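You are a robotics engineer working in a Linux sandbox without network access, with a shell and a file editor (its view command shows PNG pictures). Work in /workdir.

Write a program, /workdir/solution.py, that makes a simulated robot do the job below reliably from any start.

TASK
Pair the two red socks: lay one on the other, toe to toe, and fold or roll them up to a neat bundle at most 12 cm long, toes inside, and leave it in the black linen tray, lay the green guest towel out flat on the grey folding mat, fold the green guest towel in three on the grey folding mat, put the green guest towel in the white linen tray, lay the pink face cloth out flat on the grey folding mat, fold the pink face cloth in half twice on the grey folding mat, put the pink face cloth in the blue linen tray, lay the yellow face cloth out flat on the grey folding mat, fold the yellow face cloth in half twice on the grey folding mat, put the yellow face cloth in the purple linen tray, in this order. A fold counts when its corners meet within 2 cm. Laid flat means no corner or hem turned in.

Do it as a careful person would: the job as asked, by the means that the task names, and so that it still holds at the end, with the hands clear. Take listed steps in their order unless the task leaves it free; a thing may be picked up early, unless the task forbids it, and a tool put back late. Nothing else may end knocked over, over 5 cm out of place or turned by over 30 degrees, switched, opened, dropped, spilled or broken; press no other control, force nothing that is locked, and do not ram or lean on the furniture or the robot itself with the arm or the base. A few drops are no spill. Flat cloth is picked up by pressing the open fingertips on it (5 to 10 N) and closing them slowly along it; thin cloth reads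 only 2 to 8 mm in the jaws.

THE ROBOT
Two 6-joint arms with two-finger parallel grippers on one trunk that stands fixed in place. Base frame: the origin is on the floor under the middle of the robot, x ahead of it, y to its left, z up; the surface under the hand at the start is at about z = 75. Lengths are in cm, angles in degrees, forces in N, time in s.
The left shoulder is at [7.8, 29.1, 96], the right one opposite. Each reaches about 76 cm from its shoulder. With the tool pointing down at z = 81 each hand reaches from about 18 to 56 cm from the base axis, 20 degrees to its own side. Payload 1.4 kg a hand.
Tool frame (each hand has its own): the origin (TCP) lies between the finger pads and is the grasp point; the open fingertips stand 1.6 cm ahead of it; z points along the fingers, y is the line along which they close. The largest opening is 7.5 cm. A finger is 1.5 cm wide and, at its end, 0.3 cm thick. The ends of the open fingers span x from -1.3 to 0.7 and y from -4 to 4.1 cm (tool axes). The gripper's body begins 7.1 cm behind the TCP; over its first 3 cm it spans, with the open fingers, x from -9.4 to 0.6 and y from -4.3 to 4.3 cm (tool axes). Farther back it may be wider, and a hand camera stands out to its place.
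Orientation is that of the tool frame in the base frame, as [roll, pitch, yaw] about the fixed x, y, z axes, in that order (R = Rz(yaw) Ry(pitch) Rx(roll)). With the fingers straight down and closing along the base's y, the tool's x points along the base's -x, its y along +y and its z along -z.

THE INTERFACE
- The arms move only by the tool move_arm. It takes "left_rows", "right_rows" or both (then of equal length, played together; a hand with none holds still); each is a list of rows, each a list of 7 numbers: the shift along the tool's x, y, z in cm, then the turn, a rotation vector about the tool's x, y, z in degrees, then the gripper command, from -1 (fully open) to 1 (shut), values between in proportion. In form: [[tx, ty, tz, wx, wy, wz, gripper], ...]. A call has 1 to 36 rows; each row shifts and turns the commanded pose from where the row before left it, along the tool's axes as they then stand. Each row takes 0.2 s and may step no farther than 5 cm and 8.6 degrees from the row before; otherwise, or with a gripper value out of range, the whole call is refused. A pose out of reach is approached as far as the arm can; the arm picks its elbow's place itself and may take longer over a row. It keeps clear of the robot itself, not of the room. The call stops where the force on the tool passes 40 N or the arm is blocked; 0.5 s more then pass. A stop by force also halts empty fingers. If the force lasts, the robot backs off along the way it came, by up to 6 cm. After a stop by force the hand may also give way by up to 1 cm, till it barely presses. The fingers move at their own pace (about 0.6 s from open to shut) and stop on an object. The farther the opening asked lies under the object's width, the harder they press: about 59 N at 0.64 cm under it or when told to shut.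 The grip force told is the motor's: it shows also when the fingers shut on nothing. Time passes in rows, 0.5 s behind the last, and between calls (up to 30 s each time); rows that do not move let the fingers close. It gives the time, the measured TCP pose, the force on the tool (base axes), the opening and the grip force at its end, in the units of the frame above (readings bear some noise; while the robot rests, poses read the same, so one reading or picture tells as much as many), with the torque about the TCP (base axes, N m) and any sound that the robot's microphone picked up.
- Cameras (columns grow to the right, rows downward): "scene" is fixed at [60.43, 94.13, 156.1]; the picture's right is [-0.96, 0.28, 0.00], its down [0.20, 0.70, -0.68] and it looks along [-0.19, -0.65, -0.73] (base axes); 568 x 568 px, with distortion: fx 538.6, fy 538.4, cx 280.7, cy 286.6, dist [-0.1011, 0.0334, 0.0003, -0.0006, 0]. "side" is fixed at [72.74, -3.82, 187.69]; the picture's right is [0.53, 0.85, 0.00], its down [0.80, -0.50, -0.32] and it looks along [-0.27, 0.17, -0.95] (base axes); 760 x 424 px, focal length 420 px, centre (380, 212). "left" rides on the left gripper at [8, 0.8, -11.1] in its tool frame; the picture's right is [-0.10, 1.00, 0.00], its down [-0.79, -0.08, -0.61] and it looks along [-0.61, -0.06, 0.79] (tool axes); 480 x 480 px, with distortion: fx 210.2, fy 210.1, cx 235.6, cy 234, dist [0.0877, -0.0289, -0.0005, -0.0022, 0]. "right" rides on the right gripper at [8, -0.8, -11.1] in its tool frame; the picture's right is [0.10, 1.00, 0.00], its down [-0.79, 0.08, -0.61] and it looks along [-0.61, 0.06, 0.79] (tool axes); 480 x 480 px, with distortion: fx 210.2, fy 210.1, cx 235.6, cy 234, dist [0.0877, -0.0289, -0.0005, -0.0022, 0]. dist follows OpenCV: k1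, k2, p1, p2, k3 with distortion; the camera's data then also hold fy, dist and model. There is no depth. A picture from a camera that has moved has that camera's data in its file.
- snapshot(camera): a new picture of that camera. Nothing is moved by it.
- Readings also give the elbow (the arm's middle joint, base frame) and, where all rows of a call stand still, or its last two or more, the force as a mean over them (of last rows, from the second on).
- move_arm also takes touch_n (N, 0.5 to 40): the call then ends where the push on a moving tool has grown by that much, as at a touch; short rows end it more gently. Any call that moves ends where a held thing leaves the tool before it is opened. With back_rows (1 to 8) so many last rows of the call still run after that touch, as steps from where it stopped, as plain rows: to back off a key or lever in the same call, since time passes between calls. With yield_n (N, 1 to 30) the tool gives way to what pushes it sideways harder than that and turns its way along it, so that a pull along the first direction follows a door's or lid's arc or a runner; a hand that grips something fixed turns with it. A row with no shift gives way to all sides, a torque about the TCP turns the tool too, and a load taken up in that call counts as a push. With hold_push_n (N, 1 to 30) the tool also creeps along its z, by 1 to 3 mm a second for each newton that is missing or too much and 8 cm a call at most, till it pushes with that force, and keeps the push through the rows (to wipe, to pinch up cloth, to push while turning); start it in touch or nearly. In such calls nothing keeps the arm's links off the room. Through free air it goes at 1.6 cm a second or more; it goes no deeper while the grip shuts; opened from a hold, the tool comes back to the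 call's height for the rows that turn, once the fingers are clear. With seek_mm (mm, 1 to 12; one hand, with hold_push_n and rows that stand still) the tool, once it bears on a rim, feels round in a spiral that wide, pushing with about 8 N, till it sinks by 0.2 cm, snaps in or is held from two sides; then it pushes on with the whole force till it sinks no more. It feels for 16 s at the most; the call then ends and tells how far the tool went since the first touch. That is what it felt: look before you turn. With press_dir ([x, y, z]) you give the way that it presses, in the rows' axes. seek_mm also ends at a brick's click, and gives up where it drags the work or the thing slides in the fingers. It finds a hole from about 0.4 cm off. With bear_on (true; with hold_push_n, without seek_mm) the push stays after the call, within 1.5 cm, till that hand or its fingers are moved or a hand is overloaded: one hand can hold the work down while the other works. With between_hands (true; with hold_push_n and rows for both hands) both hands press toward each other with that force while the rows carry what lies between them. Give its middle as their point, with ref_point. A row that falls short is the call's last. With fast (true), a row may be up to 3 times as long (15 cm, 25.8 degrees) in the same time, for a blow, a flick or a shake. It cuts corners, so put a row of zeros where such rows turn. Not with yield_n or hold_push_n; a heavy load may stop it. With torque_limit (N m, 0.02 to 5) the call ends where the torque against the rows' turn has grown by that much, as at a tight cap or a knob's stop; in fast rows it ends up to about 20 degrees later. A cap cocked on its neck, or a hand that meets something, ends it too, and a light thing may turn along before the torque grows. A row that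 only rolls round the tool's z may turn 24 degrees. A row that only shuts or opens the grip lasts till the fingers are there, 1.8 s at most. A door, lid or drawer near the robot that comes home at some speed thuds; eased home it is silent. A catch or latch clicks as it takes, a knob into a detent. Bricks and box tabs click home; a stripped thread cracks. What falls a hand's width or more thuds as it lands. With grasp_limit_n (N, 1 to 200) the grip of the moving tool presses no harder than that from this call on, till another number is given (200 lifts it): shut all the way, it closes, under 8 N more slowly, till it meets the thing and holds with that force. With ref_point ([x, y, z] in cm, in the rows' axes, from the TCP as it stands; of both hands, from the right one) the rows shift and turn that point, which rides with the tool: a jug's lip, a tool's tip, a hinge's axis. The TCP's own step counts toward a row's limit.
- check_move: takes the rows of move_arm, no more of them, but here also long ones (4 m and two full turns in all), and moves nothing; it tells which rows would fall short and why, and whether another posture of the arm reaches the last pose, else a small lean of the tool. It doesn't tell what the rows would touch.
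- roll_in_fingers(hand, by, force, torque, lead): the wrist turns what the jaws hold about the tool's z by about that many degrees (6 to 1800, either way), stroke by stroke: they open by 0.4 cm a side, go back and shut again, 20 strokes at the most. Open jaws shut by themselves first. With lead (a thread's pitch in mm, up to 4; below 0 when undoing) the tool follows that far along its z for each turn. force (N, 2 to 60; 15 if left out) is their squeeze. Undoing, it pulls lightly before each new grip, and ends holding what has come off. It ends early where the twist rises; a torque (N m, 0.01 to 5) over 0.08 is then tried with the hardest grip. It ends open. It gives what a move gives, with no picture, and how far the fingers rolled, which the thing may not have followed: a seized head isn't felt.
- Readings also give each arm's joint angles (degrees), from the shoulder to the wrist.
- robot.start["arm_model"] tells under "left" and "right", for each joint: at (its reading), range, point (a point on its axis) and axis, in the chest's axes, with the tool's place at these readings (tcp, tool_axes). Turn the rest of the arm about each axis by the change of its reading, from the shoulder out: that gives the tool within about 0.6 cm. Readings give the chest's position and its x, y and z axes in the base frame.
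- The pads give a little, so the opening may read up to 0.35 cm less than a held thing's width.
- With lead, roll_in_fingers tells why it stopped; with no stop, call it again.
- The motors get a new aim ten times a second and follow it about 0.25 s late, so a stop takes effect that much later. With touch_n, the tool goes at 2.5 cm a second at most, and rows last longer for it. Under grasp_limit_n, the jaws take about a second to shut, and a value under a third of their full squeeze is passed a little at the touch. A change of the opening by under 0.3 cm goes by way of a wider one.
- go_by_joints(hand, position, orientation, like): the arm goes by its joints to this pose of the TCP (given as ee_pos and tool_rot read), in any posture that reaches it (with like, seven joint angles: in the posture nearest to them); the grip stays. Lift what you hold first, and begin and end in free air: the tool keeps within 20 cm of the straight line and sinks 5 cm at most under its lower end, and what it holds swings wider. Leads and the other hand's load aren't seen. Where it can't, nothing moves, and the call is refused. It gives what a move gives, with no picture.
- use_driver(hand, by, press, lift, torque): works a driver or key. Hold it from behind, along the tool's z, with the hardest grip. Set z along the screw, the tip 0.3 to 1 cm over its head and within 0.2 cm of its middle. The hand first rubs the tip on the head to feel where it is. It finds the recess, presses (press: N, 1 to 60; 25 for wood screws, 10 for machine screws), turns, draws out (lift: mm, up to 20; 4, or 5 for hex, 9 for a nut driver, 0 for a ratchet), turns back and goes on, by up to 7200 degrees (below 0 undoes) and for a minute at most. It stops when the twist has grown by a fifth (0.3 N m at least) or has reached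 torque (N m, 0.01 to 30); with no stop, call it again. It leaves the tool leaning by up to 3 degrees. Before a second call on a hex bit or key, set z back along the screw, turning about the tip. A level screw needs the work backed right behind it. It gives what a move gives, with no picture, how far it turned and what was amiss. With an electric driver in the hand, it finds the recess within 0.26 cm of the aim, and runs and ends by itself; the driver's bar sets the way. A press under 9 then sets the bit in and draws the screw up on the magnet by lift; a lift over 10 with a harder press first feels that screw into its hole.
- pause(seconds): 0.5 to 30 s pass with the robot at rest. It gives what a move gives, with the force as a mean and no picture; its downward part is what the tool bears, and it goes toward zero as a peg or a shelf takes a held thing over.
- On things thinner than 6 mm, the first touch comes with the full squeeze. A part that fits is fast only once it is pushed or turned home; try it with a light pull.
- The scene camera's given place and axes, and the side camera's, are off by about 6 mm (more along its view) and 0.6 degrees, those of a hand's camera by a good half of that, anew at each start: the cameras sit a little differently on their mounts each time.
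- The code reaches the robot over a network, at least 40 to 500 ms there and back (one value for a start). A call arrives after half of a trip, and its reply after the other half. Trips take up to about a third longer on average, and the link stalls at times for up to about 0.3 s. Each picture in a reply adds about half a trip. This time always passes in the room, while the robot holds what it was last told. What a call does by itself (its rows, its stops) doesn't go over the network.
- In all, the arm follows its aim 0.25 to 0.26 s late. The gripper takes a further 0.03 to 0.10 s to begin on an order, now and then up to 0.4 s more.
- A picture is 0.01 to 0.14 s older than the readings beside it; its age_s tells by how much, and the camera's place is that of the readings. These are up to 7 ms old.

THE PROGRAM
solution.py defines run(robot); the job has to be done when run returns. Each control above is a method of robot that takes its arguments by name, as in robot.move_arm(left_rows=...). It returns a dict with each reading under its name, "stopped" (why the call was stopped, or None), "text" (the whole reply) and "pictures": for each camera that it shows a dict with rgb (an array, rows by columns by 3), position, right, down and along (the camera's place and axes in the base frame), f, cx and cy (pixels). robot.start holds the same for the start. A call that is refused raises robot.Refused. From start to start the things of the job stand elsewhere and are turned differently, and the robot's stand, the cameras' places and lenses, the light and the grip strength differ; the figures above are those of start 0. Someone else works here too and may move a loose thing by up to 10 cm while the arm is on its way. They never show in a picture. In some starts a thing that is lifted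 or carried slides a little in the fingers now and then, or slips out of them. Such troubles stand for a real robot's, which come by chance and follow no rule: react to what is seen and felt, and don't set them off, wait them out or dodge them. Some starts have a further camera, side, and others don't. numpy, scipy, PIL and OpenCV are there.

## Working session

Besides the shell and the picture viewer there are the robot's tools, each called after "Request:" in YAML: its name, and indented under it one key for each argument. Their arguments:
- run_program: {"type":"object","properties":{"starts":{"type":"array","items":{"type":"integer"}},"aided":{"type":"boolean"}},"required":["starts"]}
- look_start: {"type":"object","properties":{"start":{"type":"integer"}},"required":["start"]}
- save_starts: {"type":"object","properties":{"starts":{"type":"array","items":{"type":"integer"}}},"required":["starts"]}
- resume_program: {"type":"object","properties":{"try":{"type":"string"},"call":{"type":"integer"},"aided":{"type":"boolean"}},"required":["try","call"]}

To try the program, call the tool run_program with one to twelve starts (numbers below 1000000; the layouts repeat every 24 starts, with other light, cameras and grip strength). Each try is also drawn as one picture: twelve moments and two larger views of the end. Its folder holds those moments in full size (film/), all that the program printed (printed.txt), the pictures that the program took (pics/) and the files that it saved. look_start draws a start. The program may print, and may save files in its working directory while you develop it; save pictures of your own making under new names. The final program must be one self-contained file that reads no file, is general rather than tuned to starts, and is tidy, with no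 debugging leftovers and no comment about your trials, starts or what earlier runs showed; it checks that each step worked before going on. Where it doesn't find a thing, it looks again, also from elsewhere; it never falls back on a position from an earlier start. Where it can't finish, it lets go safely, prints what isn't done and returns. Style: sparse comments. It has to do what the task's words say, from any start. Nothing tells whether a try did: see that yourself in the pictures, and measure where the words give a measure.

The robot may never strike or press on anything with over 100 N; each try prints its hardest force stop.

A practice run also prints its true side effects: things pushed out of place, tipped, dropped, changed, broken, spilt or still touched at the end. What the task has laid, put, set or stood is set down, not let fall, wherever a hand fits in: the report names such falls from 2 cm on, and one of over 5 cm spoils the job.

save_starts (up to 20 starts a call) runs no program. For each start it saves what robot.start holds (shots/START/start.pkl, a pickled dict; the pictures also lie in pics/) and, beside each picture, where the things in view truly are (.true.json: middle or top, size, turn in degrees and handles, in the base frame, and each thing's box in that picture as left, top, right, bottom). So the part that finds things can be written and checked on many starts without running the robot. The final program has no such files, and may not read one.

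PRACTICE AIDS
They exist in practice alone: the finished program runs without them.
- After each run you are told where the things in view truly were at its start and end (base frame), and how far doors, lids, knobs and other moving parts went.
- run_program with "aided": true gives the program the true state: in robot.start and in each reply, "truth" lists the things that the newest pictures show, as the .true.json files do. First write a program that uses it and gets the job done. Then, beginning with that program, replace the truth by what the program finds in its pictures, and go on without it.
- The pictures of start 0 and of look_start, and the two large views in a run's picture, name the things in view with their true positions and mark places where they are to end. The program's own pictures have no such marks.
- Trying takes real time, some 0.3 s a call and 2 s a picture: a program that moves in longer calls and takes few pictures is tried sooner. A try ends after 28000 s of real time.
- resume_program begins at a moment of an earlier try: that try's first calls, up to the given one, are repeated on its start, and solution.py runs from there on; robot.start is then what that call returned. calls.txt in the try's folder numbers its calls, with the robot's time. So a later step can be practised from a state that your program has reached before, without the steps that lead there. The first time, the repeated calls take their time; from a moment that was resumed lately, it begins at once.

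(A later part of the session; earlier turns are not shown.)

Request:
run_program:
  starts: [120,121,122,123,124,125,126,127,128,130,132,137]
  aided: true

```text
start 120: the program ran to its end; ended at 1140 s after 433 calls; force stops 0; side effects: wash pink is still touched; picture: runs/031_start120/film.png
truly, at the start (base frame, cm): linen sock top [71.2, 40.1, 75.4], turned 102.0 degrees; red sock middle [26.3, 3.8, 75.7], its own corners (two of the hem, then the upper outer ends) [[18.8, -8.7, 75.8], [32.4, 1.3, 75.8], [29.8, 18.6, 75.8], [24.3, 17.4, 76.0]], the middle of its top edge [25.0, 1.2, 75.4], 100% lying open; red sock middle [43.6, 9.7, 75.7], its own corners (two of the hem, then the upper outer ends) [[37.6, -3.5, 75.8], [50.0, 7.9, 75.8], [45.6, 24.8, 75.8], [40.2, 23.1, 76.0]], the middle of its top edge [42.7, 7.0, 75.4], 100% lying open; green guest towel middle [63.0, 19.0, 77.6], its own corners [[64.6, 26.9, 75.3], [71.3, 18.8, 75.7], [54.6, 8.6, 75.4], [66.5, 24.7, 80.6]], 22% lying open; grey folding mat top [34.0, 7.2, 75.3], turned 90.0 degrees; linen towel top [33.0, 38.7, 75.4], turned -90.0 degrees; pink face cloth middle [30.8, -25.2, 77.0], its own corners [[24.7, -19.0, 76.2], [28.1, -26.4, 75.3], [23.2, -33.8, 75.7], [28.0, -17.8, 75.8]], 31% lying open; linen pink top [26.0, 57.1, 75.4], turned -94.0 degrees; yellow face cloth middle [63.2, -6.9, 76.8], its own corners [[72.9, -8.3, 77.5], [67.7, -13.6, 75.3], [55.5, -17.0, 77.1], [69.3, -1.5, 75.3]], 31% lying open; linen yellow top [44.0, 56.4, 75.4], turned -90.0 degrees; white linen tray middle [33.0, 38.7, 76.5], turned -90.0 degrees
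truly, at the end (base frame, cm): linen sock top [71.2, 40.1, 75.4], turned 102.0 degrees; red sock middle [72.2, 40.4, 77.3], its own corners (two of the hem, then the upper outer ends) [[73.8, 38.2, 76.9], [68.5, 43.2, 76.7], [75.8, 41.8, 75.6], [76.2, 37.1, 75.7]], the middle of its top edge [67.4, 38.0, 77.4], 41% lying open; red sock middle [71.6, 39.5, 76.8], its own corners (two of the hem, then the upper outer ends) [[72.6, 38.2, 76.0], [67.6, 42.0, 77.1], [67.2, 41.3, 75.9], [68.9, 39.9, 75.5]], the middle of its top edge [68.5, 36.4, 75.8], 30% lying open; green guest towel middle [63.0, 19.0, 77.6], its own corners [[64.6, 26.9, 75.3], [71.3, 18.8, 75.7], [54.6, 8.6, 75.4], [66.3, 24.6, 80.6]], 22% lying open; grey folding mat top [34.0, 7.2, 75.3], turned 90.0 degrees; linen towel top [33.0, 38.7, 75.4], turned -90.0 degrees; pink face cloth middle [30.0, -0.7, 76.5], its own corners [[25.1, -8.5, 76.5], [25.3, -8.7, 75.9], [25.9, 9.3, 76.5], [26.1, -9.8, 79.2]], 32% lying open; linen pink top [26.0, 57.1, 75.4], turned -94.0 degrees; yellow face cloth middle [63.2, -6.9, 76.8], its own corners [[72.9, -8.3, 77.5], [67.7, -13.6, 75.3], [55.5, -17.0, 77.1], [69.3, -1.5, 75.3]], 31% lying open; linen yellow top [44.0, 56.4, 75.4], turned -90.0 degrees; white linen tray middle [33.0, 38.7, 76.5], turned -90.0 degrees
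truly, parts that move: light switch rocker turns from -7 (shut) to 7 (open) degrees: -7 at the start, -7 to -7 on the way, -7 at the end

start 121: the program ran to its end; ended at 699 s after 297 calls; force stops 3, the hardest at 40 N; side effects: none; picture: runs/031_start121/film.png
truly, at the start (base frame, cm): linen sock top [70.8, 32.0, 75.4], turned -168.0 degrees; red sock middle [25.7, -1.5, 75.7], its own corners (two of the hem, then the upper outer ends) [[19.5, -14.6, 75.8], [32.0, -3.4, 75.8], [27.8, 13.6, 75.8], [22.4, 11.9, 76.0]], the middle of its top edge [24.7, -4.2, 75.4], 100% lying open; red sock middle [42.1, 5.1, 75.7], its own corners (two of the hem, then the upper outer ends) [[35.1, -7.7, 75.8], [48.3, 2.8, 75.8], [45.1, 20.0, 75.8], [39.6, 18.6, 76.0]], the middle of its top edge [40.9, 2.5, 75.4], 100% lying open; green guest towel middle [60.0, 10.7, 77.8], its own corners [[60.6, 17.4, 75.3], [68.4, 11.6, 75.8], [52.4, -0.5, 75.4], [63.4, 16.9, 80.5]], 22% lying open; grey folding mat top [34.0, 2.2, 75.3], turned 90.0 degrees; linen towel top [32.3, 33.0, 75.4], turned -88.0 degrees; pink face cloth middle [38.4, -30.9, 77.1], its own corners [[31.6, -25.2, 76.1], [35.1, -32.7, 75.3], [32.4, -38.1, 80.0], [35.8, -23.2, 76.5]], 26% lying open; linen pink top [24.3, 53.9, 75.4], turned -87.0 degrees; yellow face cloth middle [60.1, -23.4, 76.6], its own corners [[68.0, -17.3, 76.1], [67.1, -27.6, 75.3], [61.1, -35.6, 75.3], [62.2, -13.3, 75.3]], 35% lying open; linen yellow top [44.0, 51.4, 75.4], turned -90.0 degrees; white linen tray middle [32.3, 33.0, 76.5], turned -88.0 degrees; purple linen tray middle [44.0, 51.4, 76.5], turned -90.0 degrees; blue linen tray middle [24.3, 53.9, 76.5], turned -87.0 degrees
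truly, at the end (base frame, cm): linen sock top [70.8, 32.0, 75.4], turned -168.0 degrees; red sock middle [31.7, -11.2, 77.9], its own corners (two of the hem, then the upper outer ends) [[38.4, -12.8, 83.3], [31.4, -8.0, 77.8], [34.1, -15.8, 76.6], [32.7, -12.7, 75.5]], the middle of its top edge [30.8, -10.7, 77.4], 47% lying open; red sock middle [32.5, -30.9, 76.4], its own corners (two of the hem, then the upper outer ends) [[30.0, -27.4, 75.6], [36.5, -34.6, 75.6], [31.8, -30.5, 75.2], [37.0, -29.8, 75.4]], the middle of its top edge [31.9, -30.9, 78.3], 37% lying open; green guest towel middle [60.0, 10.7, 77.8], its own corners [[60.6, 17.4, 75.3], [68.4, 11.6, 75.8], [52.4, -0.5, 75.4], [63.4, 16.9, 80.5]], 22% lying open; grey folding mat top [34.0, 2.2, 75.3], turned 90.0 degrees; linen towel top [32.3, 33.0, 75.4], turned -88.0 degrees; pink face cloth middle [34.5, -1.0, 76.5], its own corners [[38.1, 6.9, 75.6], [22.6, 5.0, 77.7], [22.6, -10.7, 76.5], [43.0, -5.7, 75.6]], 63% lying open; linen pink top [24.3, 53.9, 75.4], turned -87.0 degrees; yellow face cloth middle [60.1, -23.4, 76.6], its own corners [[68.0, -17.3, 76.1], [67.1, -27.6, 75.3], [61.1, -35.6, 75.3], [62.2, -13.3, 75.3]], 35% lying open; linen yellow top [44.0, 51.4, 75.4], turned -90.0 degrees; blue linen tray middle [24.3, 53.9, 76.5], turned -87.0 degrees; white linen tray middle [32.3, 33.0, 76.5], turned -88.0 degrees; address label middle [37.5, 68.0, 82.5], turned -90.0 degrees; purple linen tray middle [44.0, 51.4, 76.5], turned -90.0 degrees; label feeder middle [40.1, 68.0, 78.7], turned -90.0 degrees; red tape gun middle [35.4, 82.9, 77.9], turned 2.0 degrees
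truly, parts that move: light switch rocker turns from -7 (shut) to 7 (open) degrees: -7 at the start, -7 to -7 on the way, -7 at the end

start 122: the program ran to its end; ended at 1104 s after 493 calls; force stops 0; side effects: wash green is still touched; picture: runs/031_start122/film.png
truly, at the start (base frame, cm): linen sock top [67.1, 10.3, 75.4], turned 88.0 degrees; red sock middle [27.5, -12.9, 75.7], its own corners (two of the hem, then the upper outer ends) [[19.4, -25.0, 75.8], [33.5, -15.7, 75.8], [31.9, 1.7, 75.8], [26.3, 0.8, 76.0]], the middle of its top edge [26.2, -15.4, 75.4], 100% lying open; red sock middle [43.4, -18.3, 75.7], its own corners (two of the hem, then the upper outer ends) [[37.3, -31.5, 75.8], [49.8, -20.1, 75.8], [45.4, -3.2, 75.9], [40.0, -4.9, 76.0]], the middle of its top edge [42.5, -21.0, 75.4], 100% lying open; green guest towel middle [61.5, -11.6, 77.9], its own corners [[62.5, -4.4, 75.3], [69.8, -11.3, 75.8], [54.2, -22.8, 75.4], [65.0, -6.0, 80.0]], 21% lying open; grey folding mat top [34.0, -17.8, 75.3], turned 90.0 degrees; linen towel top [33.0, 13.7, 75.4], turned -90.0 degrees; pink face cloth middle [41.8, -49.9, 77.0], its own corners [[34.6, -44.4, 76.1], [39.0, -52.0, 75.3], [37.7, -60.7, 75.3], [37.8, -42.9, 76.4]], 30% lying open; linen pink top [26.0, 31.4, 75.4], turned -90.0 degrees; yellow face cloth middle [59.5, -39.8, 76.9], its own corners [[67.6, -33.7, 77.5], [67.4, -42.6, 76.5], [61.3, -52.6, 76.8], [58.9, -31.2, 75.3]], 32% lying open; linen yellow top [45.2, 31.9, 75.4], turned -87.0 degrees; white linen tray middle [33.0, 13.7, 76.5], turned -90.0 degrees; blue linen tray middle [26.0, 31.4, 76.5], turned -90.0 degrees; purple linen tray middle [45.2, 31.9, 76.5], turned -87.0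 degrees
truly, at the end (base frame, cm): linen sock top [67.1, 10.3, 75.4], turned 88.0 degrees; red sock middle [67.3, 11.7, 77.4], its own corners (two of the hem, then the upper outer ends) [[67.3, 10.0, 76.9], [64.3, 16.8, 76.7], [71.1, 10.2, 75.6], [67.9, 7.5, 75.6]], the middle of its top edge [62.9, 11.3, 77.3], 37% lying open; red sock middle [66.8, 12.0, 77.2], its own corners (two of the hem, then the upper outer ends) [[66.0, 11.7, 76.1], [63.8, 16.4, 77.0], [65.1, 16.0, 75.5], [63.2, 11.4, 76.0]], the middle of its top edge [64.9, 11.1, 77.4], 27% lying open; green guest towel middle [32.0, 13.3, 76.5], its own corners [[19.6, 8.4, 76.3], [42.4, 10.3, 79.4], [42.2, 19.9, 79.2], [18.5, 16.7, 78.1]], 32% lying open; grey folding mat top [34.0, -17.8, 75.3], turned 90.0 degrees; linen towel top [33.0, 13.8, 75.4], turned -90.0 degrees; pink face cloth middle [48.0, -45.9, 76.9], its own corners [[48.7, -39.4, 75.6], [43.7, -53.5, 75.3], [43.7, -51.9, 75.9], [40.8, -40.5, 75.3]], 29% lying open; linen pink top [26.0, 31.4, 75.4], turned -90.0 degrees; yellow face cloth middle [59.3, -39.8, 76.8], its own corners [[67.3, -33.4, 77.6], [67.4, -42.6, 76.6], [61.4, -52.6, 76.8], [57.4, -30.5, 75.3]], 34% lying open; linen yellow top [45.2, 31.9, 75.4], turned -87.0 degrees; white linen tray middle [33.0, 13.8, 76.5], turned -90.0 degrees; purple linen tray middle [45.2, 31.9, 76.5], turned -87.0 degrees; address label middle [37.5, 48.0, 82.5], turned -90.0 degrees; blue linen tray middle [26.0, 31.4, 76.5], turned -90.0 degrees; black linen tray middle [67.1, 10.3, 76.5], turned 88.0 degrees; label feeder middle [40.1, 48.0, 78.7], turned -90.0 degrees
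truly, parts that move: brown carton back bottom flap turns from 90 (shut) to 0 (open) degrees: 0 at the start, 0 to 0 on the way, 0 at the end

start 123: the program ran to its end; ended at 1197 s after 467 calls; force stops 0; side effects: wash pink is still touched; picture: runs/031_start123/film.png
truly, at the start (base frame, cm): linen sock top [63.9, 17.2, 75.4], turned 68.0 degrees; red sock middle [28.0, -18.3, 75.7], its own corners (two of the hem, then the upper outer ends) [[22.1, -31.5, 75.8], [34.4, -20.1, 75.8], [29.9, -3.1, 75.8], [24.5, -4.9, 76.0]], the middle of its top edge [27.1, -21.0, 75.4], 100% lying open; red sock middle [43.4, -18.3, 75.7], its own corners (two of the hem, then the upper outer ends) [[37.3, -31.5, 75.8], [49.8, -20.1, 75.8], [45.4, -3.2, 75.9], [40.0, -4.9, 76.0]], the middle of its top edge [42.5, -21.0, 75.4], 100% lying open; green guest towel middle [64.3, -11.5, 77.7], its own corners [[64.8, -4.9, 75.3], [72.6, -11.2, 75.8], [56.6, -21.9, 75.4], [67.5, -5.0, 80.3]], 21% lying open; grey folding mat top [34.0, -17.8, 75.3], turned 90.0 degrees; linen towel top [33.0, 13.7, 75.4], turned -90.0 degrees; pink face cloth middle [32.3, -50.9, 76.9], its own corners [[25.0, -45.8, 76.0], [29.5, -53.2, 75.3], [28.8, -61.4, 75.5], [29.0, -41.9, 76.3]], 29% lying open; linen pink top [26.0, 31.4, 75.4], turned -90.0 degrees; yellow face cloth middle [59.5, -42.9, 76.9], its own corners [[66.6, -35.5, 75.3], [67.0, -45.0, 75.5], [62.6, -55.1, 76.6], [58.3, -34.1, 75.3]], 34% lying open; linen yellow top [44.0, 31.4, 75.4], turned -90.0 degrees; white linen tray middle [33.0, 13.7, 76.5], turned -90.0 degrees; blue linen tray middle [26.0, 31.4, 76.5], turned -90.0 degrees; purple linen tray middle [44.0, 31.4, 76.5], turned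 -90.0 degrees
truly, at the end (base frame, cm): linen sock top [63.9, 17.2, 75.4], turned 68.0 degrees; red sock middle [64.7, 17.3, 77.2], its own corners (two of the hem, then the upper outer ends) [[66.5, 15.6, 77.5], [61.7, 21.5, 77.7], [62.9, 20.7, 75.8], [63.1, 17.1, 75.5]], the middle of its top edge [60.4, 15.1, 77.2], 35% lying open; red sock middle [64.7, 16.8, 77.1], its own corners (two of the hem, then the upper outer ends) [[65.1, 16.3, 77.0], [61.0, 20.2, 77.3], [62.3, 20.7, 75.8], [61.7, 16.6, 75.5]], the middle of its top edge [61.1, 14.1, 76.2], 30% lying open; green guest towel middle [64.3, -11.5, 77.7], its own corners [[64.8, -4.9, 75.3], [72.6, -11.2, 75.8], [56.6, -21.9, 75.4], [67.5, -5.0, 80.3]], 21% lying open; grey folding mat top [34.0, -17.8, 75.3], turned 90.0 degrees; linen towel top [33.0, 13.7, 75.4], turned -90.0 degrees; pink face cloth middle [53.5, -20.8, 96.2], its own corners [[52.2, -14.0, 100.1], [48.4, -15.9, 98.3], [48.9, -17.2, 98.3], [45.6, -24.5, 88.2]], 21% lying open; linen pink top [26.0, 31.4, 75.4], turned -90.0 degrees; yellow face cloth middle [59.5, -42.9, 76.9], its own corners [[66.6, -35.5, 75.3], [67.0, -45.0, 75.5], [62.6, -55.1, 76.6], [58.3, -34.1, 75.3]], 34% lying open; linen yellow top [44.0, 31.4, 75.4], turned -90.0 degrees; light switch rocker middle [83.5, -30.0, 119.3], turned to -7.0 degrees (shut -7.0, open 7.0); white linen tray middle [33.0, 13.7, 76.5], turned -90.0 degrees; black linen tray middle [63.9, 17.2, 76.5], turned 68.0 degrees
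truly, parts that move: brown carton back bottom flap turns from 90 (shut) to 0 (open) degrees: 0 at the start, 0 to 0 on the way, 0 at the end; light switch rocker turns from -7 (shut) to 7 (open) degrees: -7 at the start, -7 to -7 on the way, -7 at the end

start 124: the program ran to its end; ended at 124 s after 73 calls; force stops 26, the hardest at 45 N; side effects: wash sock0 is still touched; wash sock1 is still touched; picture: runs/031_start124/film.png
truly, at the start (base frame, cm): linen sock top [70.8, 25.8, 75.4], turned -108.0 degrees; red sock middle [26.4, -6.8, 75.7], its own corners (two of the hem, then the upper outer ends) [[18.1, -18.8, 75.8], [32.3, -9.7, 75.8], [31.0, 7.7, 75.8], [25.4, 6.9, 76.0]], the middle of its top edge [25.0, -9.3, 75.4], 100% lying open; red sock middle [43.8, -9.3, 75.7], its own corners (two of the hem, then the upper outer ends) [[38.0, -22.6, 75.8], [50.2, -11.1, 75.8], [45.6, 5.8, 75.8], [40.2, 4.0, 76.0]], the middle of its top edge [42.9, -12.0, 75.4], 100% lying open; green guest towel middle [59.7, 0.3, 77.1], its own corners [[61.7, 6.8, 75.3], [69.2, 0.7, 75.7], [52.6, -10.5, 75.4], [47.9, 8.1, 75.6]], 31% lying open; grey folding mat top [34.0, -7.8, 75.3], turned 90.0 degrees; linen towel top [33.0, 23.7, 75.4], turned -90.0 degrees; pink face cloth middle [39.0, -41.2, 76.9], its own corners [[33.3, -33.3, 75.9], [36.5, -42.2, 75.3], [33.0, -51.6, 75.1], [38.4, -31.2, 75.4]], 33% lying open; linen pink top [26.0, 41.4, 75.4], turned -90.0 degrees; yellow face cloth middle [57.6, -28.4, 76.8], its own corners [[66.7, -23.5, 75.5], [63.3, -33.5, 75.3], [57.2, -40.6, 75.3], [59.4, -19.1, 75.3]], 33% lying open; linen yellow top [43.7, 41.6, 75.4], turned -91.0 degrees; white linen tray middle [33.0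, 23.7, 76.5], turned -90.0 degrees; blue linen tray middle [26.0, 41.4, 76.5], turned -90.0 degrees; purple linen tray middle [43.7, 41.6, 76.5], turned -91.0 degrees
truly, at the end (base frame, cm): linen sock top [70.8, 25.8, 75.4], turned -108.0 degrees; red sock middle [26.4, -6.6, 75.6], its own corners (two of the hem, then the upper outer ends) [[20.2, -16.3, 76.2], [32.3, -9.7, 75.8], [31.0, 7.7, 75.7], [25.3, 6.9, 76.0]], the middle of its top edge [25.0, -9.3, 75.4], 99% lying open; red sock middle [26.2, -6.5, 76.3], its own corners (two of the hem, then the upper outer ends) [[19.3, -16.7, 78.4], [31.4, -9.0, 76.3], [31.0, 7.2, 76.5], [27.0, 7.0, 76.7]], the middle of its top edge [24.5, -9.1, 75.8], 88% lying open; green guest towel middle [59.7, 0.3, 77.1], its own corners [[61.7, 6.8, 75.3], [69.2, 0.7, 75.7], [52.6, -10.5, 75.4], [47.9, 8.1, 75.6]], 31% lying open; grey folding mat top [34.0, -7.8, 75.3], turned 90.0 degrees; linen towel top [33.0, 23.7, 75.4], turned -90.0 degrees; pink face cloth middle [39.0, -41.2, 76.9], its own corners [[33.3, -33.3, 75.9], [36.5, -42.2, 75.3], [33.0, -51.6, 75.1], [38.4, -31.2, 75.4]], 33% lying open; linen pink top [26.0, 41.4, 75.4], turned -90.0 degrees; yellow face cloth middle [57.6, -28.4, 76.8], its own corners [[66.7, -23.5, 75.5], [63.3, -33.5, 75.3], [57.2, -40.6, 75.3], [59.4, -19.1, 75.3]], 33% lying open; linen yellow top [43.7, 41.6, 75.4], turned -91.0 degrees; white linen tray middle [33.0, 23.7, 76.5], turned -90.0 degrees; blue linen tray middle [26.0, 41.4, 76.5], turned -90.0 degrees; purple linen tray middle [43.7, 41.6, 76.5], turned -91.0 degrees

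start 125: the program ran to its end; ended at 1081 s after 480 calls; force stops 0; side effects: wash green is still touched; picture: runs/031_start125/film.png
truly, at the start (base frame, cm): linen sock top [65.7, 47.6, 75.4], turned 157.0 degrees; red sock middle [26.6, 19.3, 75.7], its own corners (two of the hem, then the upper outer ends) [[18.6, 7.2, 75.8], [32.6, 16.5, 75.8], [30.8, 34.0, 75.8], [25.2, 33.0, 76.0]], the middle of its top edge [25.3, 16.8, 75.4], 100% lying open; red sock middle [42.3, 18.8, 75.7], its own corners (two of the hem, then the upper outer ends) [[36.2, 5.6, 75.8], [48.7, 16.9, 75.8], [44.3, 33.9, 75.8], [38.9, 32.2, 76.0]], the middle of its top edge [41.4, 16.1, 75.4], 100% lying open; green guest towel middle [60.9, 28.8, 77.1], its own corners [[61.9, 36.7, 75.3], [70.2, 30.3, 75.7], [55.8, 18.3, 75.4], [48.8, 35.5, 75.7]], 31% lying open; grey folding mat top [34.0, 17.2, 75.3], turned 90.0 degrees; linen towel top [33.0, 48.7, 75.4], turned -90.0 degrees; pink face cloth middle [38.6, -16.2, 77.2], its own corners [[32.7, -8.4, 76.1], [35.3, -17.4, 75.3], [43.7, -20.0, 78.8], [37.5, -6.0, 75.3]], 26% lying open; linen pink top [25.1, 66.9, 75.4], turned -93.0 degrees; yellow face cloth middle [56.9, -5.3, 76.9], its own corners [[66.5, -2.8, 77.2], [63.9, -9.9, 75.7], [54.1, -17.8, 76.0], [58.6, 2.9, 75.5]], 31% lying open; linen yellow top [44.0, 66.4, 75.4], turned -90.0 degrees; white linen tray middle [33.0, 48.7, 76.5], turned -90.0 degrees
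truly, at the end (base frame, cm): linen sock top [65.7, 47.6, 75.4], turned 157.0 degrees; red sock middle [66.5, 47.7, 77.3], its own corners (two of the hem, then the upper outer ends) [[66.0, 45.1, 76.6], [63.5, 50.3, 79.6], [60.9, 48.7, 75.6], [63.5, 43.6, 76.0]], the middle of its top edge [65.4, 44.8, 77.9], 31% lying open; red sock middle [66.3, 47.8, 77.3], its own corners (two of the hem, then the upper outer ends) [[62.7, 45.2, 77.3], [62.5, 49.8, 79.0], [60.6, 48.8, 76.2], [62.7, 44.0, 76.9]], the middle of its top edge [67.2, 46.3, 78.4], 29% lying open; green guest towel middle [35.1, 19.0, 76.3], its own corners [[26.2, 17.0, 75.6], [33.6, -1.8, 77.6], [34.2, 26.3, 75.6], [41.7, 40.4, 76.7]], 55% lying open; grey folding mat top [34.0, 17.2, 75.3], turned 90.0 degrees; linen towel top [32.1, 49.8, 75.4], turned -93.0 degrees; pink face cloth middle [38.6, -16.0, 77.0], its own corners [[32.2, -8.7, 75.7], [35.3, -17.4, 75.3], [43.5, -20.0, 79.0], [39.1, -4.8, 75.3]], 28% lying open; linen pink top [25.1, 66.9, 75.4], turned -93.0 degrees; yellow face cloth middle [56.3, -5.1, 76.6], its own corners [[66.4, -2.7, 77.2], [63.9, -9.9, 75.7], [53.7, -17.9, 76.5], [56.9, 4.7, 76.1]], 35% lying open; linen yellow top [44.0, 66.4, 75.4], turned -90.0 degrees
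truly, parts that move: light switch rocker turns from -7 (shut) to 7 (open) degrees: -7 at the start, -7 to -7 on the way, -7 at the end

start 126: the program ran to its end; ended at 702 s after 263 calls; force stops 0; side effects: wash sock0 is still touched; picture: runs/031_start126/film.png
truly, at the start (base frame, cm): linen sock top [67.7, 37.3, 75.4], turned 50.0 degrees; red sock middle [27.4, 6.4, 75.7], its own corners (two of the hem, then the upper outer ends) [[20.0, -6.1, 75.8], [33.5, 3.9, 75.8], [30.8, 21.3, 75.8], [25.3, 20.0, 76.0]], the middle of its top edge [26.2, 3.8, 75.4], 100% lying open; red sock middle [43.3, 4.6, 75.7], its own corners (two of the hem, then the upper outer ends) [[37.3, -8.6, 75.8], [49.7, 2.8, 75.8], [45.3, 19.7, 75.8], [39.9, 18.0, 76.0]], the middle of its top edge [42.4, 1.9, 75.4], 100% lying open; green guest towel middle [61.6, 10.4, 77.0], its own corners [[64.8, 16.6, 75.3], [71.1, 9.1, 75.9], [53.0, 2.0, 75.4], [52.2, 19.9, 75.3]], 31% lying open; grey folding mat top [34.0, 2.2, 75.3], turned 90.0 degrees; linen towel top [32.4, 32.9, 75.4], turned -89.0 degrees; pink face cloth middle [38.7, -31.2, 76.9], its own corners [[31.1, -26.3, 76.1], [35.8, -33.5, 75.3], [35.4, -41.9, 75.2], [34.2, -23.3, 76.7]], 29% lying open; linen pink top [26.0, 51.4, 75.4], turned -90.0 degrees; yellow face cloth middle [61.5, -16.1, 76.5], its own corners [[70.2, -10.9, 75.7], [68.1, -21.3, 75.3], [60.7, -28.5, 75.3], [64.8, -6.6, 75.3]], 36% lying open; linen yellow top [44.5, 51.8, 75.4], turned -91.0 degrees; white linen tray middle [32.4, 32.9, 76.5], turned -89.0 degrees; blue linen tray middle [26.0, 51.4, 76.5], turned -90.0 degrees
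truly, at the end (base frame, cm): linen sock top [67.7, 37.3, 75.4], turned 50.0 degrees; red sock middle [36.8, -36.3, 75.8], its own corners (two of the hem, then the upper outer ends) [[45.2, -33.3, 75.8], [35.8, -39.7, 75.1], [33.5, -34.8, 75.1], [33.7, -32.2, 75.5]], the middle of its top edge [38.2, -36.4, 76.5], 64% lying open; red sock middle [29.9, -13.2, 75.9], its own corners (two of the hem, then the upper outer ends) [[33.2, -11.7, 75.7], [26.0, -14.8, 77.6], [37.2, -19.8, 75.9], [38.0, -14.9, 76.0]], the middle of its top edge [25.9, -8.5, 76.0], 61% lying open; green guest towel middle [61.6, 10.4, 77.0], its own corners [[64.8, 16.6, 75.3], [71.1, 9.1, 75.9], [53.0, 2.0, 75.4], [52.2, 19.9, 75.3]], 31% lying open; grey folding mat top [34.0, 2.2, 75.3], turned 90.0 degrees; linen towel top [32.4, 32.9, 75.4], turned -89.0 degrees; pink face cloth middle [31.1, -1.4, 76.2], its own corners [[33.4, -12.9, 76.7], [37.7, -14.4, 76.3], [41.4, 9.6, 75.8], [30.2, 11.2, 75.6]], 63% lying open; linen pink top [26.0, 51.4, 75.4], turned -90.0 degrees; yellow face cloth middle [61.5, -16.1, 76.5], its own corners [[70.2, -10.9, 75.7], [68.1, -21.3, 75.3], [60.7, -28.5, 75.3], [64.8, -6.6, 75.3]], 36% lying open; linen yellow top [44.5, 51.8, 75.4], turned -91.0 degrees; blue linen tray middle [26.0, 51.4, 76.5], turned -90.0 degrees; white linen tray middle [32.4, 32.9, 76.5], turned -89.0 degrees; address label middle [37.5, 68.0, 82.5], turned -90.0 degrees; purple linen tray middle [44.5, 51.8, 76.5], turned -91.0 degrees; label feeder middle [40.1, 68.0, 78.7], turned -90.0 degrees; red tape gun middle [35.4, 82.9, 77.9], turned 2.0 degrees
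truly, parts that move: light switch rocker turns from -7 (shut) to 7 (open) degrees: -7 at the start, -7 to -7 on the way, -7 at the end

start 127: the program ran to its end; ended at 1049 s after 433 calls; force stops 0; side effects: wash pink is still touched; picture: runs/031_start127/film.png
truly, at the start (base frame, cm): linen sock top [65.7, 27.6, 75.4], turned -37.0 degrees; red sock middle [26.6, -8.8, 75.7], its own corners (two of the hem, then the upper outer ends) [[18.2, -20.7, 75.8], [32.5, -11.8, 75.8], [31.3, 5.6, 75.8], [25.7, 4.9, 76.0]], the middle of its top edge [25.2, -11.3, 75.4], 100% lying open; red sock middle [43.1, -11.6, 75.7], its own corners (two of the hem, then the upper outer ends) [[36.7, -24.5, 75.6], [49.4, -13.7, 75.8], [45.5, 3.4, 75.8], [40.0, 1.8, 76.0]], the middle of its top edge [42.1, -14.3, 75.4], 100% lying open; green guest towel middle [58.5, -0.9, 77.0], its own corners [[64.1, 9.4, 75.3], [68.5, -0.9, 75.9], [51.4, -9.3, 75.4], [47.0, 7.5, 75.6]], 34% lying open; grey folding mat top [34.0, -7.8, 75.3], turned 90.0 degrees; linen towel top [32.7, 23.2, 75.4], turned -91.0 degrees; pink face cloth middle [38.6, -41.1, 77.1], its own corners [[29.7, -37.6, 76.5], [35.2, -43.4, 75.3], [42.1, -40.7, 79.4], [34.2, -32.0, 76.4]], 25% lying open; linen pink top [25.4, 41.9, 75.4], turned -91.0 degrees; yellow face cloth middle [62.6, -32.4, 76.9], its own corners [[72.2, -31.2, 78.1], [68.3, -37.9, 75.3], [58.5, -44.5, 76.6], [66.4, -24.9, 75.3]], 31% lying open; linen yellow top [44.0, 41.4, 75.4], turned -90.0 degrees; white linen tray middle [32.7, 23.2, 76.5], turned -91.0 degrees; blue linen tray middle [25.4, 41.9, 76.5], turned -91.0 degrees; purple linen tray middle [44.0, 41.4, 76.5], turned -90.0 degrees
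truly, at the end (base frame, cm): linen sock top [65.7, 27.6, 75.4], turned -37.0 degrees; red sock middle [66.9, 27.9, 77.0], its own corners (two of the hem, then the upper outer ends) [[69.8, 26.2, 76.2], [61.8, 30.9, 78.5], [70.9, 30.1, 75.6], [71.9, 24.4, 75.6]], the middle of its top edge [61.5, 25.3, 75.9], 44% lying open; red sock middle [67.6, 27.5, 76.9], its own corners (two of the hem, then the upper outer ends) [[68.7, 27.5, 75.5], [61.2, 30.0, 77.6], [69.9, 29.4, 75.5], [70.5, 24.2, 75.8]], the middle of its top edge [64.4, 25.7, 75.7], 42% lying open; green guest towel middle [62.5, -1.1, 77.5], its own corners [[68.5, 5.1, 75.3], [65.0, -7.1, 75.3], [60.0, 2.0, 82.4], [64.5, -8.2, 79.6]], 22% lying open; grey folding mat top [34.0, -7.8, 75.3], turned 90.0 degrees; linen towel top [32.7, 23.2, 75.4], turned -91.0 degrees; pink face cloth middle [37.4, -9.3, 75.9], its own corners [[27.3, -19.0, 77.9], [26.7, -0.4, 77.1], [49.4, 3.3, 75.6], [47.3, -21.2, 75.6]], 83% lying open; linen pink top [25.4, 41.9, 75.4], turned -91.0 degrees; yellow face cloth middle [62.6, -32.4, 76.9], its own corners [[72.2, -31.2, 78.1], [68.3, -37.9, 75.3], [58.5, -44.5, 76.6], [66.4, -24.9, 75.3]], 31% lying open; linen yellow top [44.0, 41.4, 75.4], turned -90.0 degrees; white linen tray middle [32.7, 23.2, 76.5], turned -91.0 degrees; blue linen tray middle [25.4, 41.9, 76.5], turned -91.0 degrees; purple linen tray middle [44.0, 41.4, 76.5], turned -90.0 degrees
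truly, parts that move: light switch rocker turns from -7 (shut) to 7 (open) degrees: -7 at the start, -7 to -7 on the way, -7 at the end

start 128: the program ran to its end; ended at 1135 s after 500 calls; force stops 0; side effects: wash green is still touched; picture: runs/031_start128/film.png
truly, at the start (base frame, cm): linen sock top [66.9, 27.2, 75.4], turned 122.0 degrees; red sock middle [28.3, -13.7, 75.7], its own corners (two of the hem, then the upper outer ends) [[20.9, -26.2, 75.8], [34.4, -16.2, 75.8], [31.8, 1.1, 75.8], [26.2, 0.0, 76.0]], the middle of its top edge [27.0, -16.3, 75.4], 100% lying open; red sock middle [43.4, -8.2, 75.7], its own corners (two of the hem, then the upper outer ends) [[37.3, -21.5, 75.8], [49.8, -10.1, 75.8], [45.4, 6.9, 75.9], [40.0, 5.1, 76.0]], the middle of its top edge [42.5, -10.9, 75.4], 100% lying open; green guest towel middle [64.9, 0.3, 77.0], its own corners [[72.0, 8.4, 75.3], [73.7, -2.6, 75.7], [55.1, -7.0, 75.4], [57.0, 11.6, 75.3]], 32% lying open; grey folding mat top [34.0, -7.8, 75.3], turned 90.0 degrees; linen towel top [33.0, 23.7, 75.4], turned -90.0 degrees; pink face cloth middle [34.5, -40.7, 77.1], its own corners [[26.0, -37.6, 76.6], [31.2, -43.1, 75.3], [36.1, -39.4, 79.6], [30.2, -31.7, 75.9]], 24% lying open; linen pink top [26.0, 41.4, 75.4], turned -90.0 degrees; yellow face cloth middle [58.5, -29.0, 76.8], its own corners [[66.5, -23.5, 75.3], [66.3, -32.3, 75.3], [58.8, -42.3, 76.0], [58.9, -19.8, 76.1]], 33% lying open; linen yellow top [44.0, 41.4, 75.4], turned -90.0 degrees; white linen tray middle [33.0, 23.7, 76.5], turned -90.0 degrees; blue linen tray middle [26.0, 41.4, 76.5], turned -90.0 degrees; purple linen tray middle [44.0, 41.4, 76.5], turned -90.0 degrees
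truly, at the end (base frame, cm): linen sock top [66.9, 27.2, 75.4], turned 122.0 degrees; red sock middle [68.5, 27.4, 77.1], its own corners (two of the hem, then the upper outer ends) [[69.2, 25.6, 75.5], [63.7, 30.5, 77.0], [72.6, 29.6, 75.6], [73.5, 24.0, 75.7]], the middle of its top edge [63.3, 25.0, 76.7], 43% lying open; red sock middle [69.2, 27.1, 77.0], its own corners (two of the hem, then the upper outer ends) [[71.3, 26.1, 75.9], [62.8, 29.6, 76.8], [70.8, 29.2, 75.6], [72.1, 24.4, 75.7]], the middle of its top edge [64.9, 24.3, 75.6], 36% lying open; green guest towel middle [34.9, -8.4, 76.3], its own corners [[27.5, 10.1, 78.0], [48.8, 3.4, 76.4], [25.6, -26.1, 75.9], [43.5, -19.0, 76.5]], 52% lying open; grey folding mat top [34.0, -7.8, 75.3], turned 90.0 degrees; linen towel top [32.9, 23.9, 75.4], turned -91.0 degrees; pink face cloth middle [34.6, -40.6, 77.0], its own corners [[26.0, -37.6, 76.7], [31.2, -43.1, 75.3], [36.2, -39.3, 79.6], [33.6, -29.1, 76.3]], 25% lying open; linen pink top [26.0, 41.4, 75.4], turned -90.0 degrees; yellow face cloth middle [58.5, -29.0, 76.7], its own corners [[66.5, -23.5, 75.3], [66.3, -32.3, 75.3], [58.8, -42.3, 76.1], [58.9, -19.8, 75.6]], 33% lying open; linen yellow top [44.0, 41.4, 75.4], turned -90.0 degrees; white linen tray middle [32.9, 23.9, 76.5], turned -91.0 degrees; blue linen tray middle [26.0, 41.4, 76.5], turned -90.0 degrees; purple linen tray middle [44.0, 41.4, 76.5], turned -90.0 degrees; black linen tray middle [66.9, 27.2, 76.5], turned 122.0 degrees

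start 130: the program ran to its end; ended at 1184 s after 559 calls; force stops 0; side effects: none; picture: runs/031_start130/film.png
truly, at the start (base frame, cm): linen sock top [68.3, 40.1, 75.4], turned -150.0 degrees; red sock middle [28.4, 4.6, 75.7], its own corners (two of the hem, then the upper outer ends) [[21.3, -8.2, 75.8], [34.5, 2.2, 75.8], [31.6, 19.4, 75.8], [26.0, 18.1, 76.0]], the middle of its top edge [27.2, 2.0, 75.4], 100% lying open; red sock middle [43.4, 1.8, 75.7], its own corners (two of the hem, then the upper outer ends) [[37.3, -11.5, 75.8], [49.8, -0.1, 75.8], [45.4, 16.9, 75.9], [40.0, 15.1, 76.0]], the middle of its top edge [42.5, -0.9, 75.4], 100% lying open; green guest towel middle [63.1, 10.9, 77.0], its own corners [[67.9, 19.6, 75.3], [72.8, 9.4, 75.8], [54.8, 3.1, 75.4], [52.6, 20.3, 75.3]], 33% lying open; grey folding mat top [34.0, 2.2, 75.3], turned 90.0 degrees; linen towel top [33.0, 33.7, 75.4], turned -90.0 degrees; pink face cloth middle [33.1, -30.9, 77.1], its own corners [[25.9, -24.8, 76.2], [29.5, -32.3, 75.3], [30.2, -43.0, 76.3], [29.3, -23.8, 76.9]], 28% lying open; linen pink top [23.9, 55.0, 75.4], turned -92.0 degrees; yellow face cloth middle [59.9, -17.9, 76.9], its own corners [[69.5, -17.6, 77.1], [65.0, -24.4, 76.4], [54.9, -29.8, 76.3], [63.8, -10.3, 75.3]], 30% lying open; linen yellow top [45.0, 51.6, 75.4], turned -89.0 degrees; white linen tray middle [33.0, 33.7, 76.5], turned -90.0 degrees
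truly, at the end (base frame, cm): linen sock top [68.3, 40.1, 75.4], turned -150.0 degrees; red sock middle [68.0, 39.5, 77.1], its own corners (two of the hem, then the upper outer ends) [[70.4, 38.5, 76.9], [65.4, 42.1, 76.0], [63.7, 40.7, 75.6], [65.6, 35.1, 75.8]], the middle of its top edge [65.5, 37.2, 78.8], 35% lying open; red sock middle [68.3, 39.0, 77.2], its own corners (two of the hem, then the upper outer ends) [[67.3, 38.9, 77.0], [65.0, 41.2, 77.1], [63.2, 40.3, 76.2], [65.0, 35.7, 76.5]], the middle of its top edge [65.9, 35.8, 77.1], 27% lying open; green guest towel middle [35.9, 1.9, 76.2], its own corners [[30.0, 7.5, 75.6], [37.7, -11.6, 75.6], [50.0, -9.9, 75.7], [46.0, 14.1, 76.2]], 56% lying open; grey folding mat top [34.0, 2.2, 75.3], turned 90.0 degrees; linen towel top [32.8, 34.1, 75.4], turned -91.0 degrees; pink face cloth middle [32.9, -30.9, 77.0], its own corners [[25.9, -24.8, 76.2], [29.5, -32.3, 75.3], [29.9, -42.7, 75.4], [29.4, -23.1, 76.6]], 29% lying open; linen pink top [23.9, 55.0, 75.4], turned -92.0 degrees; yellow face cloth middle [59.9, -17.9, 76.9], its own corners [[69.5, -17.6, 77.1], [65.0, -24.4, 76.5], [54.9, -29.8, 76.3], [63.8, -10.3, 75.3]], 30% lying open; linen yellow top [45.0, 51.6, 75.4], turned -89.0 degrees; white linen tray middle [32.8, 34.1, 76.5], turned -91.0 degrees
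truly, parts that move: light switch rocker turns from -7 (shut) to 7 (open) degrees: -7 at the start, -7 to -7 on the way, -7 at the end

start 132: the program ran to its end; ended at 1192 s after 511 calls; force stops 0; side effects: none; picture: runs/031_start132/film.png
truly, at the start (base frame, cm): linen sock top [67.0, 57.1, 75.4], turned -135.0 degrees; red sock middle [27.5, 13.7, 75.7], its own corners (two of the hem, then the upper outer ends) [[21.7, 0.3, 75.8], [33.9, 11.9, 75.8], [29.2, 28.8, 75.8], [23.8, 26.9, 76.0]], the middle of its top edge [26.6, 10.9, 75.4], 100% lying open; red sock middle [43.4, 11.7, 75.7], its own corners (two of the hem, then the upper outer ends) [[37.3, -1.5, 75.8], [49.8, 9.9, 75.8], [45.4, 26.8, 75.9], [40.0, 25.1, 76.0]], the middle of its top edge [42.5, 9.0, 75.4], 100% lying open; green guest towel middle [62.0, 19.6, 77.0], its own corners [[61.2, 28.0, 75.3], [71.1, 23.5, 75.9], [57.5, 8.1, 75.4], [48.2, 23.3, 76.9]], 33% lying open; grey folding mat top [34.0, 12.2, 75.3], turned 90.0 degrees; linen towel top [33.0, 43.7, 75.4], turned -90.0 degrees; pink face cloth middle [34.8, -20.5, 77.1], its own corners [[26.2, -17.2, 76.7], [31.3, -22.8, 75.3], [36.9, -18.7, 79.5], [30.2, -11.6, 76.4]], 24% lying open; linen pink top [26.0, 61.4, 75.4], turned -90.0 degrees; yellow face cloth middle [58.6, -10.8, 76.8], its own corners [[67.3, -5.6, 76.9], [65.8, -14.2, 75.3], [58.1, -23.2, 75.5], [61.1, -1.6, 75.3]], 34% lying open; linen yellow top [44.0, 61.4, 75.4], turned -90.0 degrees; white linen tray middle [33.0, 43.7, 76.5], turned -90.0 degrees; blue linen tray middle [26.0, 61.4, 76.5], turned -90.0 degrees; purple linen tray middle [44.0, 61.4, 76.5], turned -90.0 degrees
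truly, at the end (base frame, cm): linen sock top [66.5, 59.6, 75.4], turned -136.0 degrees; red sock middle [66.3, 59.2, 77.0], its own corners (two of the hem, then the upper outer ends) [[68.0, 59.0, 76.5], [60.2, 59.3, 76.6], [68.3, 63.2, 75.5], [72.3, 59.2, 75.6]], the middle of its top edge [63.6, 54.1, 77.0], 50% lying open; red sock middle [66.9, 58.9, 77.0], its own corners (two of the hem, then the upper outer ends) [[68.4, 59.7, 76.0], [59.9, 58.1, 77.2], [67.5, 62.1, 75.5], [70.4, 57.6, 75.9]], the middle of its top edge [65.0, 54.7, 75.9], 38% lying open; green guest towel middle [61.6, 20.8, 77.2], its own corners [[61.3, 28.3, 75.3], [71.1, 23.2, 75.4], [52.9, 23.8, 75.3], [55.1, 21.2, 76.0]], 26% lying open; grey folding mat top [34.0, 12.2, 75.3], turned 90.0 degrees; linen towel top [33.0, 43.7, 75.4], turned -90.0 degrees; pink face cloth middle [32.6, 17.2, 76.4], its own corners [[36.7, 4.3, 75.9], [26.3, 4.8, 75.6], [41.2, 21.6, 76.1], [42.0, 23.4, 76.6]], 51% lying open; linen pink top [26.0, 61.4, 75.4], turned -90.0 degrees; yellow face cloth middle [58.5, -10.7, 76.8], its own corners [[67.3, -5.6, 77.0], [65.8, -14.2, 75.3], [58.1, -23.2, 75.5], [60.9, -1.2, 75.3]], 33% lying open; linen yellow top [44.0, 61.4, 75.4], turned -90.0 degrees; white linen tray middle [33.0, 43.7, 76.5], turned -90.0 degrees; blue linen tray middle [26.0, 61.4, 76.5], turned -90.0 degrees; purple linen tray middle [44.0, 61.4, 76.5], turned -90.0 degrees
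truly, parts that move: light switch rocker turns from -7 (shut) to 7 (open) degrees: -7 at the start, -7 to -7 on the way, -7 at the end

start 137: the program ran to its end; ended at 1251 s after 463 calls; force stops 0; side effects: none; picture: runs/031_start137/film.png
truly, at the start (base frame, cm): linen sock top [67.5, 3.3, 75.4], turned -131.0 degrees; red sock middle [26.9, -27.9, 75.7], its own corners (two of the hem, then the upper outer ends) [[18.6, -39.9, 75.8], [32.9, -30.8, 75.8], [31.5, -13.4, 75.8], [25.9, -14.2, 76.0]], the middle of its top edge [25.5, -30.4, 75.4], 100% lying open; red sock middle [43.8, -26.8, 75.7], its own corners (two of the hem, then the upper outer ends) [[37.2, -39.7, 75.9], [50.1, -28.9, 75.9], [46.2, -11.8, 75.9], [40.8, -13.4, 76.0]], the middle of its top edge [42.8, -29.5, 75.4], 100% lying open; green guest towel middle [61.5, -21.6, 77.9], its own corners [[62.5, -14.4, 75.3], [69.8, -21.3, 75.8], [54.2, -32.7, 75.4], [65.0, -16.0, 80.0]], 21% lying open; grey folding mat top [34.0, -27.8, 75.3], turned 90.0 degrees; linen towel top [33.0, 3.7, 75.4], turned -90.0 degrees; pink face cloth middle [34.3, -59.9, 77.0], its own corners [[27.6, -53.7, 76.0], [31.1, -61.5, 75.3], [30.6, -71.0, 75.4], [30.7, -52.1, 76.8]], 29% lying open; linen pink top [26.0, 21.4, 75.4], turned -90.0 degrees; yellow face cloth middle [60.6, -47.1, 76.9], its own corners [[70.2, -43.7, 77.5], [68.0, -52.5, 75.3], [54.5, -58.5, 75.3], [64.3, -41.6, 76.0]], 35% lying open; linen yellow top [45.0, 21.8, 75.4], turned -91.0 degrees; white linen tray middle [33.0, 3.7, 76.5], turned -90.0 degrees; blue linen tray middle [26.0, 21.4, 76.5], turned -90.0 degrees; purple linen tray middle [45.0, 21.8, 76.5], turned -91.0 degrees; address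 label middle [37.5, 38.0, 82.5], turned -90.0 degrees
truly, at the end (base frame, cm): linen sock top [67.5, 3.3, 75.4], turned -131.0 degrees; red sock middle [67.2, 3.5, 77.2], its own corners (two of the hem, then the upper outer ends) [[66.9, -0.5, 75.8], [62.3, 9.0, 77.8], [71.7, 4.5, 75.5], [73.0, -0.2, 75.6]], the middle of its top edge [62.2, 2.5, 75.6], 45% lying open; red sock middle [67.6, 2.5, 77.1], its own corners (two of the hem, then the upper outer ends) [[69.1, -0.4, 75.8], [62.0, 7.5, 76.9], [70.5, 3.7, 75.5], [70.2, -1.2, 75.6]], the middle of its top edge [64.2, 1.6, 75.8], 33% lying open; green guest towel middle [61.5, -21.6, 77.9], its own corners [[62.5, -14.4, 75.3], [69.8, -21.3, 75.8], [54.2, -32.7, 75.4], [65.1, -16.0, 80.0]], 21% lying open; grey folding mat top [34.0, -27.8, 75.3], turned 90.0 degrees; linen towel top [33.0, 3.7, 75.4], turned -90.0 degrees; pink face cloth middle [29.8, -28.7, 76.0], its own corners [[24.7, -17.2, 77.3], [26.5, -40.1, 77.6], [24.8, -41.9, 76.1], [21.6, -18.4, 76.3]], 55% lying open; linen pink top [26.0, 21.4, 75.4], turned -90.0 degrees; yellow face cloth middle [60.6, -47.1, 76.9], its own corners [[70.2, -43.7, 77.5], [68.0, -52.5, 75.3], [54.5, -58.5, 75.3], [64.3, -41.6, 76.0]], 35% lying open; linen yellow top [45.0, 21.8, 75.4], turned -91.0 degrees; address label middle [37.5, 38.0, 82.5], turned -90.0 degrees; red tape gun middle [35.3, 52.9, 77.9], turned 2.0 degrees; label feeder middle [40.1, 38.0, 78.7], turned -90.0 degrees; brown carton back bottom flap middle [25.3, 73.0, 76.1], turned to 0.0 degrees (shut 90.0, open 0.0); blue linen tray middle [26.0, 21.4, 76.5], turned -90.0 degrees; brown carton back wall middle [34.0, 73.0, 76.1], turned to 178.0 degrees (shut 90.0, open 0.0)
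truly, parts that move: brown carton back bottom flap turns from 90 (shut) to 0 (open) degrees: 0 at the start, 0 to 0 on the way, 0 at the end; brown carton back wall turns from 90 (shut) to 0 (open) degrees: 178 at the start, 178 to 178 on the way, 178 at the end; light switch rocker turns from -7 (shut) to 7 (open) degrees: -7 at the start, -7 to -7 on the way, -7 at the end
```

```bash
cd /workdir; for d in runs/031_*; do echo "== $d"; grep -h "JOB\|DONE\|FAILED\|UPSET\|Failed:\|Error" $d/say.txt | sed 's/UPSET the //; s/face cloth//; s/guest towel//' | cut -c1-60 | tr '\n' ';' | cut -c1-700; echo; done; python3 - <<'P'
import json,glob,numpy as np
for d in sorted(glob.glob('runs/031_*')):
    rs=[json.loads(l) for l in open(d+'/res.jsonl')]
    print(d[-3:],' '.join('%s:%.1f'%({'half':'h','quarter':'Q','mat_quarter':'m','stowed':'S','part':'p','third':'T','mat_third':'m'}[r['what']],r['err']) for r in rs if r.get('err') is not None))
P
```

```text
== runs/031_start120
[#0 0/1] JOB socks;[#47 109/680] DONE socks;[#47 109/680] JOB pink ;[#103 247/1034] pink  lies askew;[#217 550/1966] pink  lies askew;[#321 837/2905] pink  lies askew;[#406 1064/3624] pink  lies askew;

== runs/031_start121
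[#0 0/1] JOB socks;[#46 87/561] DONE socks;[#46 87/561] JOB socks;[#165 383/1553] socks won't fold;[#201 469/2066] FAILED Traceback (most recent call last):;    try: tap.say('JOB',name); job(); tap.say('DONE',name);<run_path>.Failed: the red socks won't make a neat bundle;[#202 474/2075] JOB pink ;[#270 626/2938] UPSET stopped in row 6 (right hand): the for;[#292 669/3663] FAILED solution.py",line 1119,in bear_down;[#295 699/3897] JOB yellow ;

== runs/031_start122
[#0 0/1] JOB socks;[#47 91/665] DONE socks;[#47 91/665] JOB green ;[#143 282/1163] DONE green ;[#143 282/1163] JOB green ;[#228 480/1673] green  lies askew;[#367 814/2974] green  lies askew;

== runs/031_start123
[#0 0/1] JOB socks;[#53 123/730] DONE socks;[#53 123/730] JOB pink ;[#119 283/1099] pink  lies askew;[#205 525/1770] pink  lies askew;[#275 708/2380] pink  lies askew;[#353 914/3052] pink  lies askew;[#458 1169/3821] pink  lies askew;

== runs/031_start124
[#0 0/1] JOB socks;[#16 38/246] UPSET stopped in row 4 (right hand): the force ;[#28 66/816] UPSET stopped in row 5 (left hand): the force o;[#39 80/1418] FAILED Traceback (most recent call last):;    try: tap.say('JOB',name); job(); tap.say('DONE',name);<run_path>.Failed: can't get a look at anything red;[#41 89/1943] JOB socks;[#49 94/2385] FAILED Traceback (most recent call last):;    try: tap.say('JOB',name); job(); tap.say('DONE',name);<run_path>.Failed: can't get a look at anything red;[#51 104/2877] JOB pink ;

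== runs/031_start125
[#0 0/1] JOB socks;[#60 126/866] DONE socks;[#60 126/866] JOB green ;[#295 626/2429] DONE green ;[#295 626/2429] JOB green ;[#374 806/3028] green  lies askew;

== runs/031_start126
[#0 0/1] JOB socks;[#46 103/720] DONE socks;[#46 103/720] JOB socks;[#174 463/2751] FAILED Traceback (most recent call last):;    try: tap.say('JOB',name); job(); tap.say('DONE',name);<run_path>.Failed: the red socks won't make a neat bundle;[#175 467/2763] JOB pink ;[#210 554/3101] pink  lies askew;

== runs/031_start127
[#0 0/1] JOB socks;[#53 109/774] DONE socks;[#53 109/774] JOB pink ;[#139 299/1250] pink  lies askew;[#258 598/2228] pink  lies askew;[#350 815/3025] pink  lies askew;

== runs/031_start128
[#0 0/1] JOB socks;[#51 107/672] DONE socks;[#51 107/672] JOB green ;[#179 409/1440] green  lies askew;[#359 803/2786] DONE green ;[#359 803/2786] JOB green ;[#468 1048/3588] green  lies askew;

== runs/031_start130
[#0 0/1] JOB socks;[#53 108/705] DONE socks;[#53 108/705] JOB green ;[#152 308/1187] green  lies askew;[#303 634/2110] green  lies askew;[#418 903/3010] UPSET can't get hold of the green ;[#523 1100/3570] DONE green ;[#523 1100/3570] JOB green ;

== runs/031_start132
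[#0 0/1] JOB socks;[#46 85/502] DONE socks;[#46 85/502] JOB socks;[#51 93/515] FAILED .say('DONE',name);<run_path>.Failed: can't reach the red cloth;[#52 97/519] JOB pink ;[#142 286/1018] pink  lies askew;[#224 479/1525] pink  lies askew;[#304 682/2199] pink  lies askew;[#362 811/2621] pink  lies askew;[#463 1061/3450] pink  lies askew;

== runs/031_start137
[#0 0/1] JOB socks;[#46 103/595] DONE socks;[#46 103/595] JOB pink ;[#84 201/820] pink  lies askew;[#150 386/1286] pink  lies askew;[#260 687/2179] pink  lies askew;[#346 927/2945] pink  lies askew;[#376 1004/3138] pink  lies askew;[#462 1248/3898] pink  lies askew;[#463 1251/3901] FAILED Traceback (most recent call last):;    try: tap.say('JOB',name); job(); tap.say('DONE',name);<run_path>.Failed: the pink  won't fold neatly;[#463 1251/3901] JOB yellow ;

120 h:1.5 Q:3.4 h:3.0 Q:4.8 h:2.2 Q:10.3 h:2.0 Q:3.1
121 
122 p:3.2 T:2.9 S:4.6 p:2.3 T:7.1 p:1.8 T:8.7 p:1.5 T:3.0
123 h:2.5 Q:4.7 h:2.5 Q:5.2 h:2.6 Q:4.8 h:2.4 Q:5.2 h:2.2 Q:5.2
124 
125 p:1.6 T:2.2 m:3.0 m:3.9 S:4.9 p:1.7 T:6.7
126 h:4.1
127 h:2.3 Q:3.7 h:3.0 Q:6.7 h:1.5 Q:4.4
128 p:5.5 p:2.4 T:2.1 m:3.0 m:2.7 S:1.8 p:1.3 T:5.0
130 p:2.6 T:6.9 p:2.0 T:4.8 p:1.7 T:4.6 m:3.3 m:3.6 S:3.6
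132 h:2.4 Q:5.1 h:1.0 Q:24.8 h:1.7 Q:25.1 h:2.0 Q:25.0 h:3.9
137 h:3.9 h:5.5 h:1.9 Q:4.3 h:3.1 h:3.1 h:3.3
```

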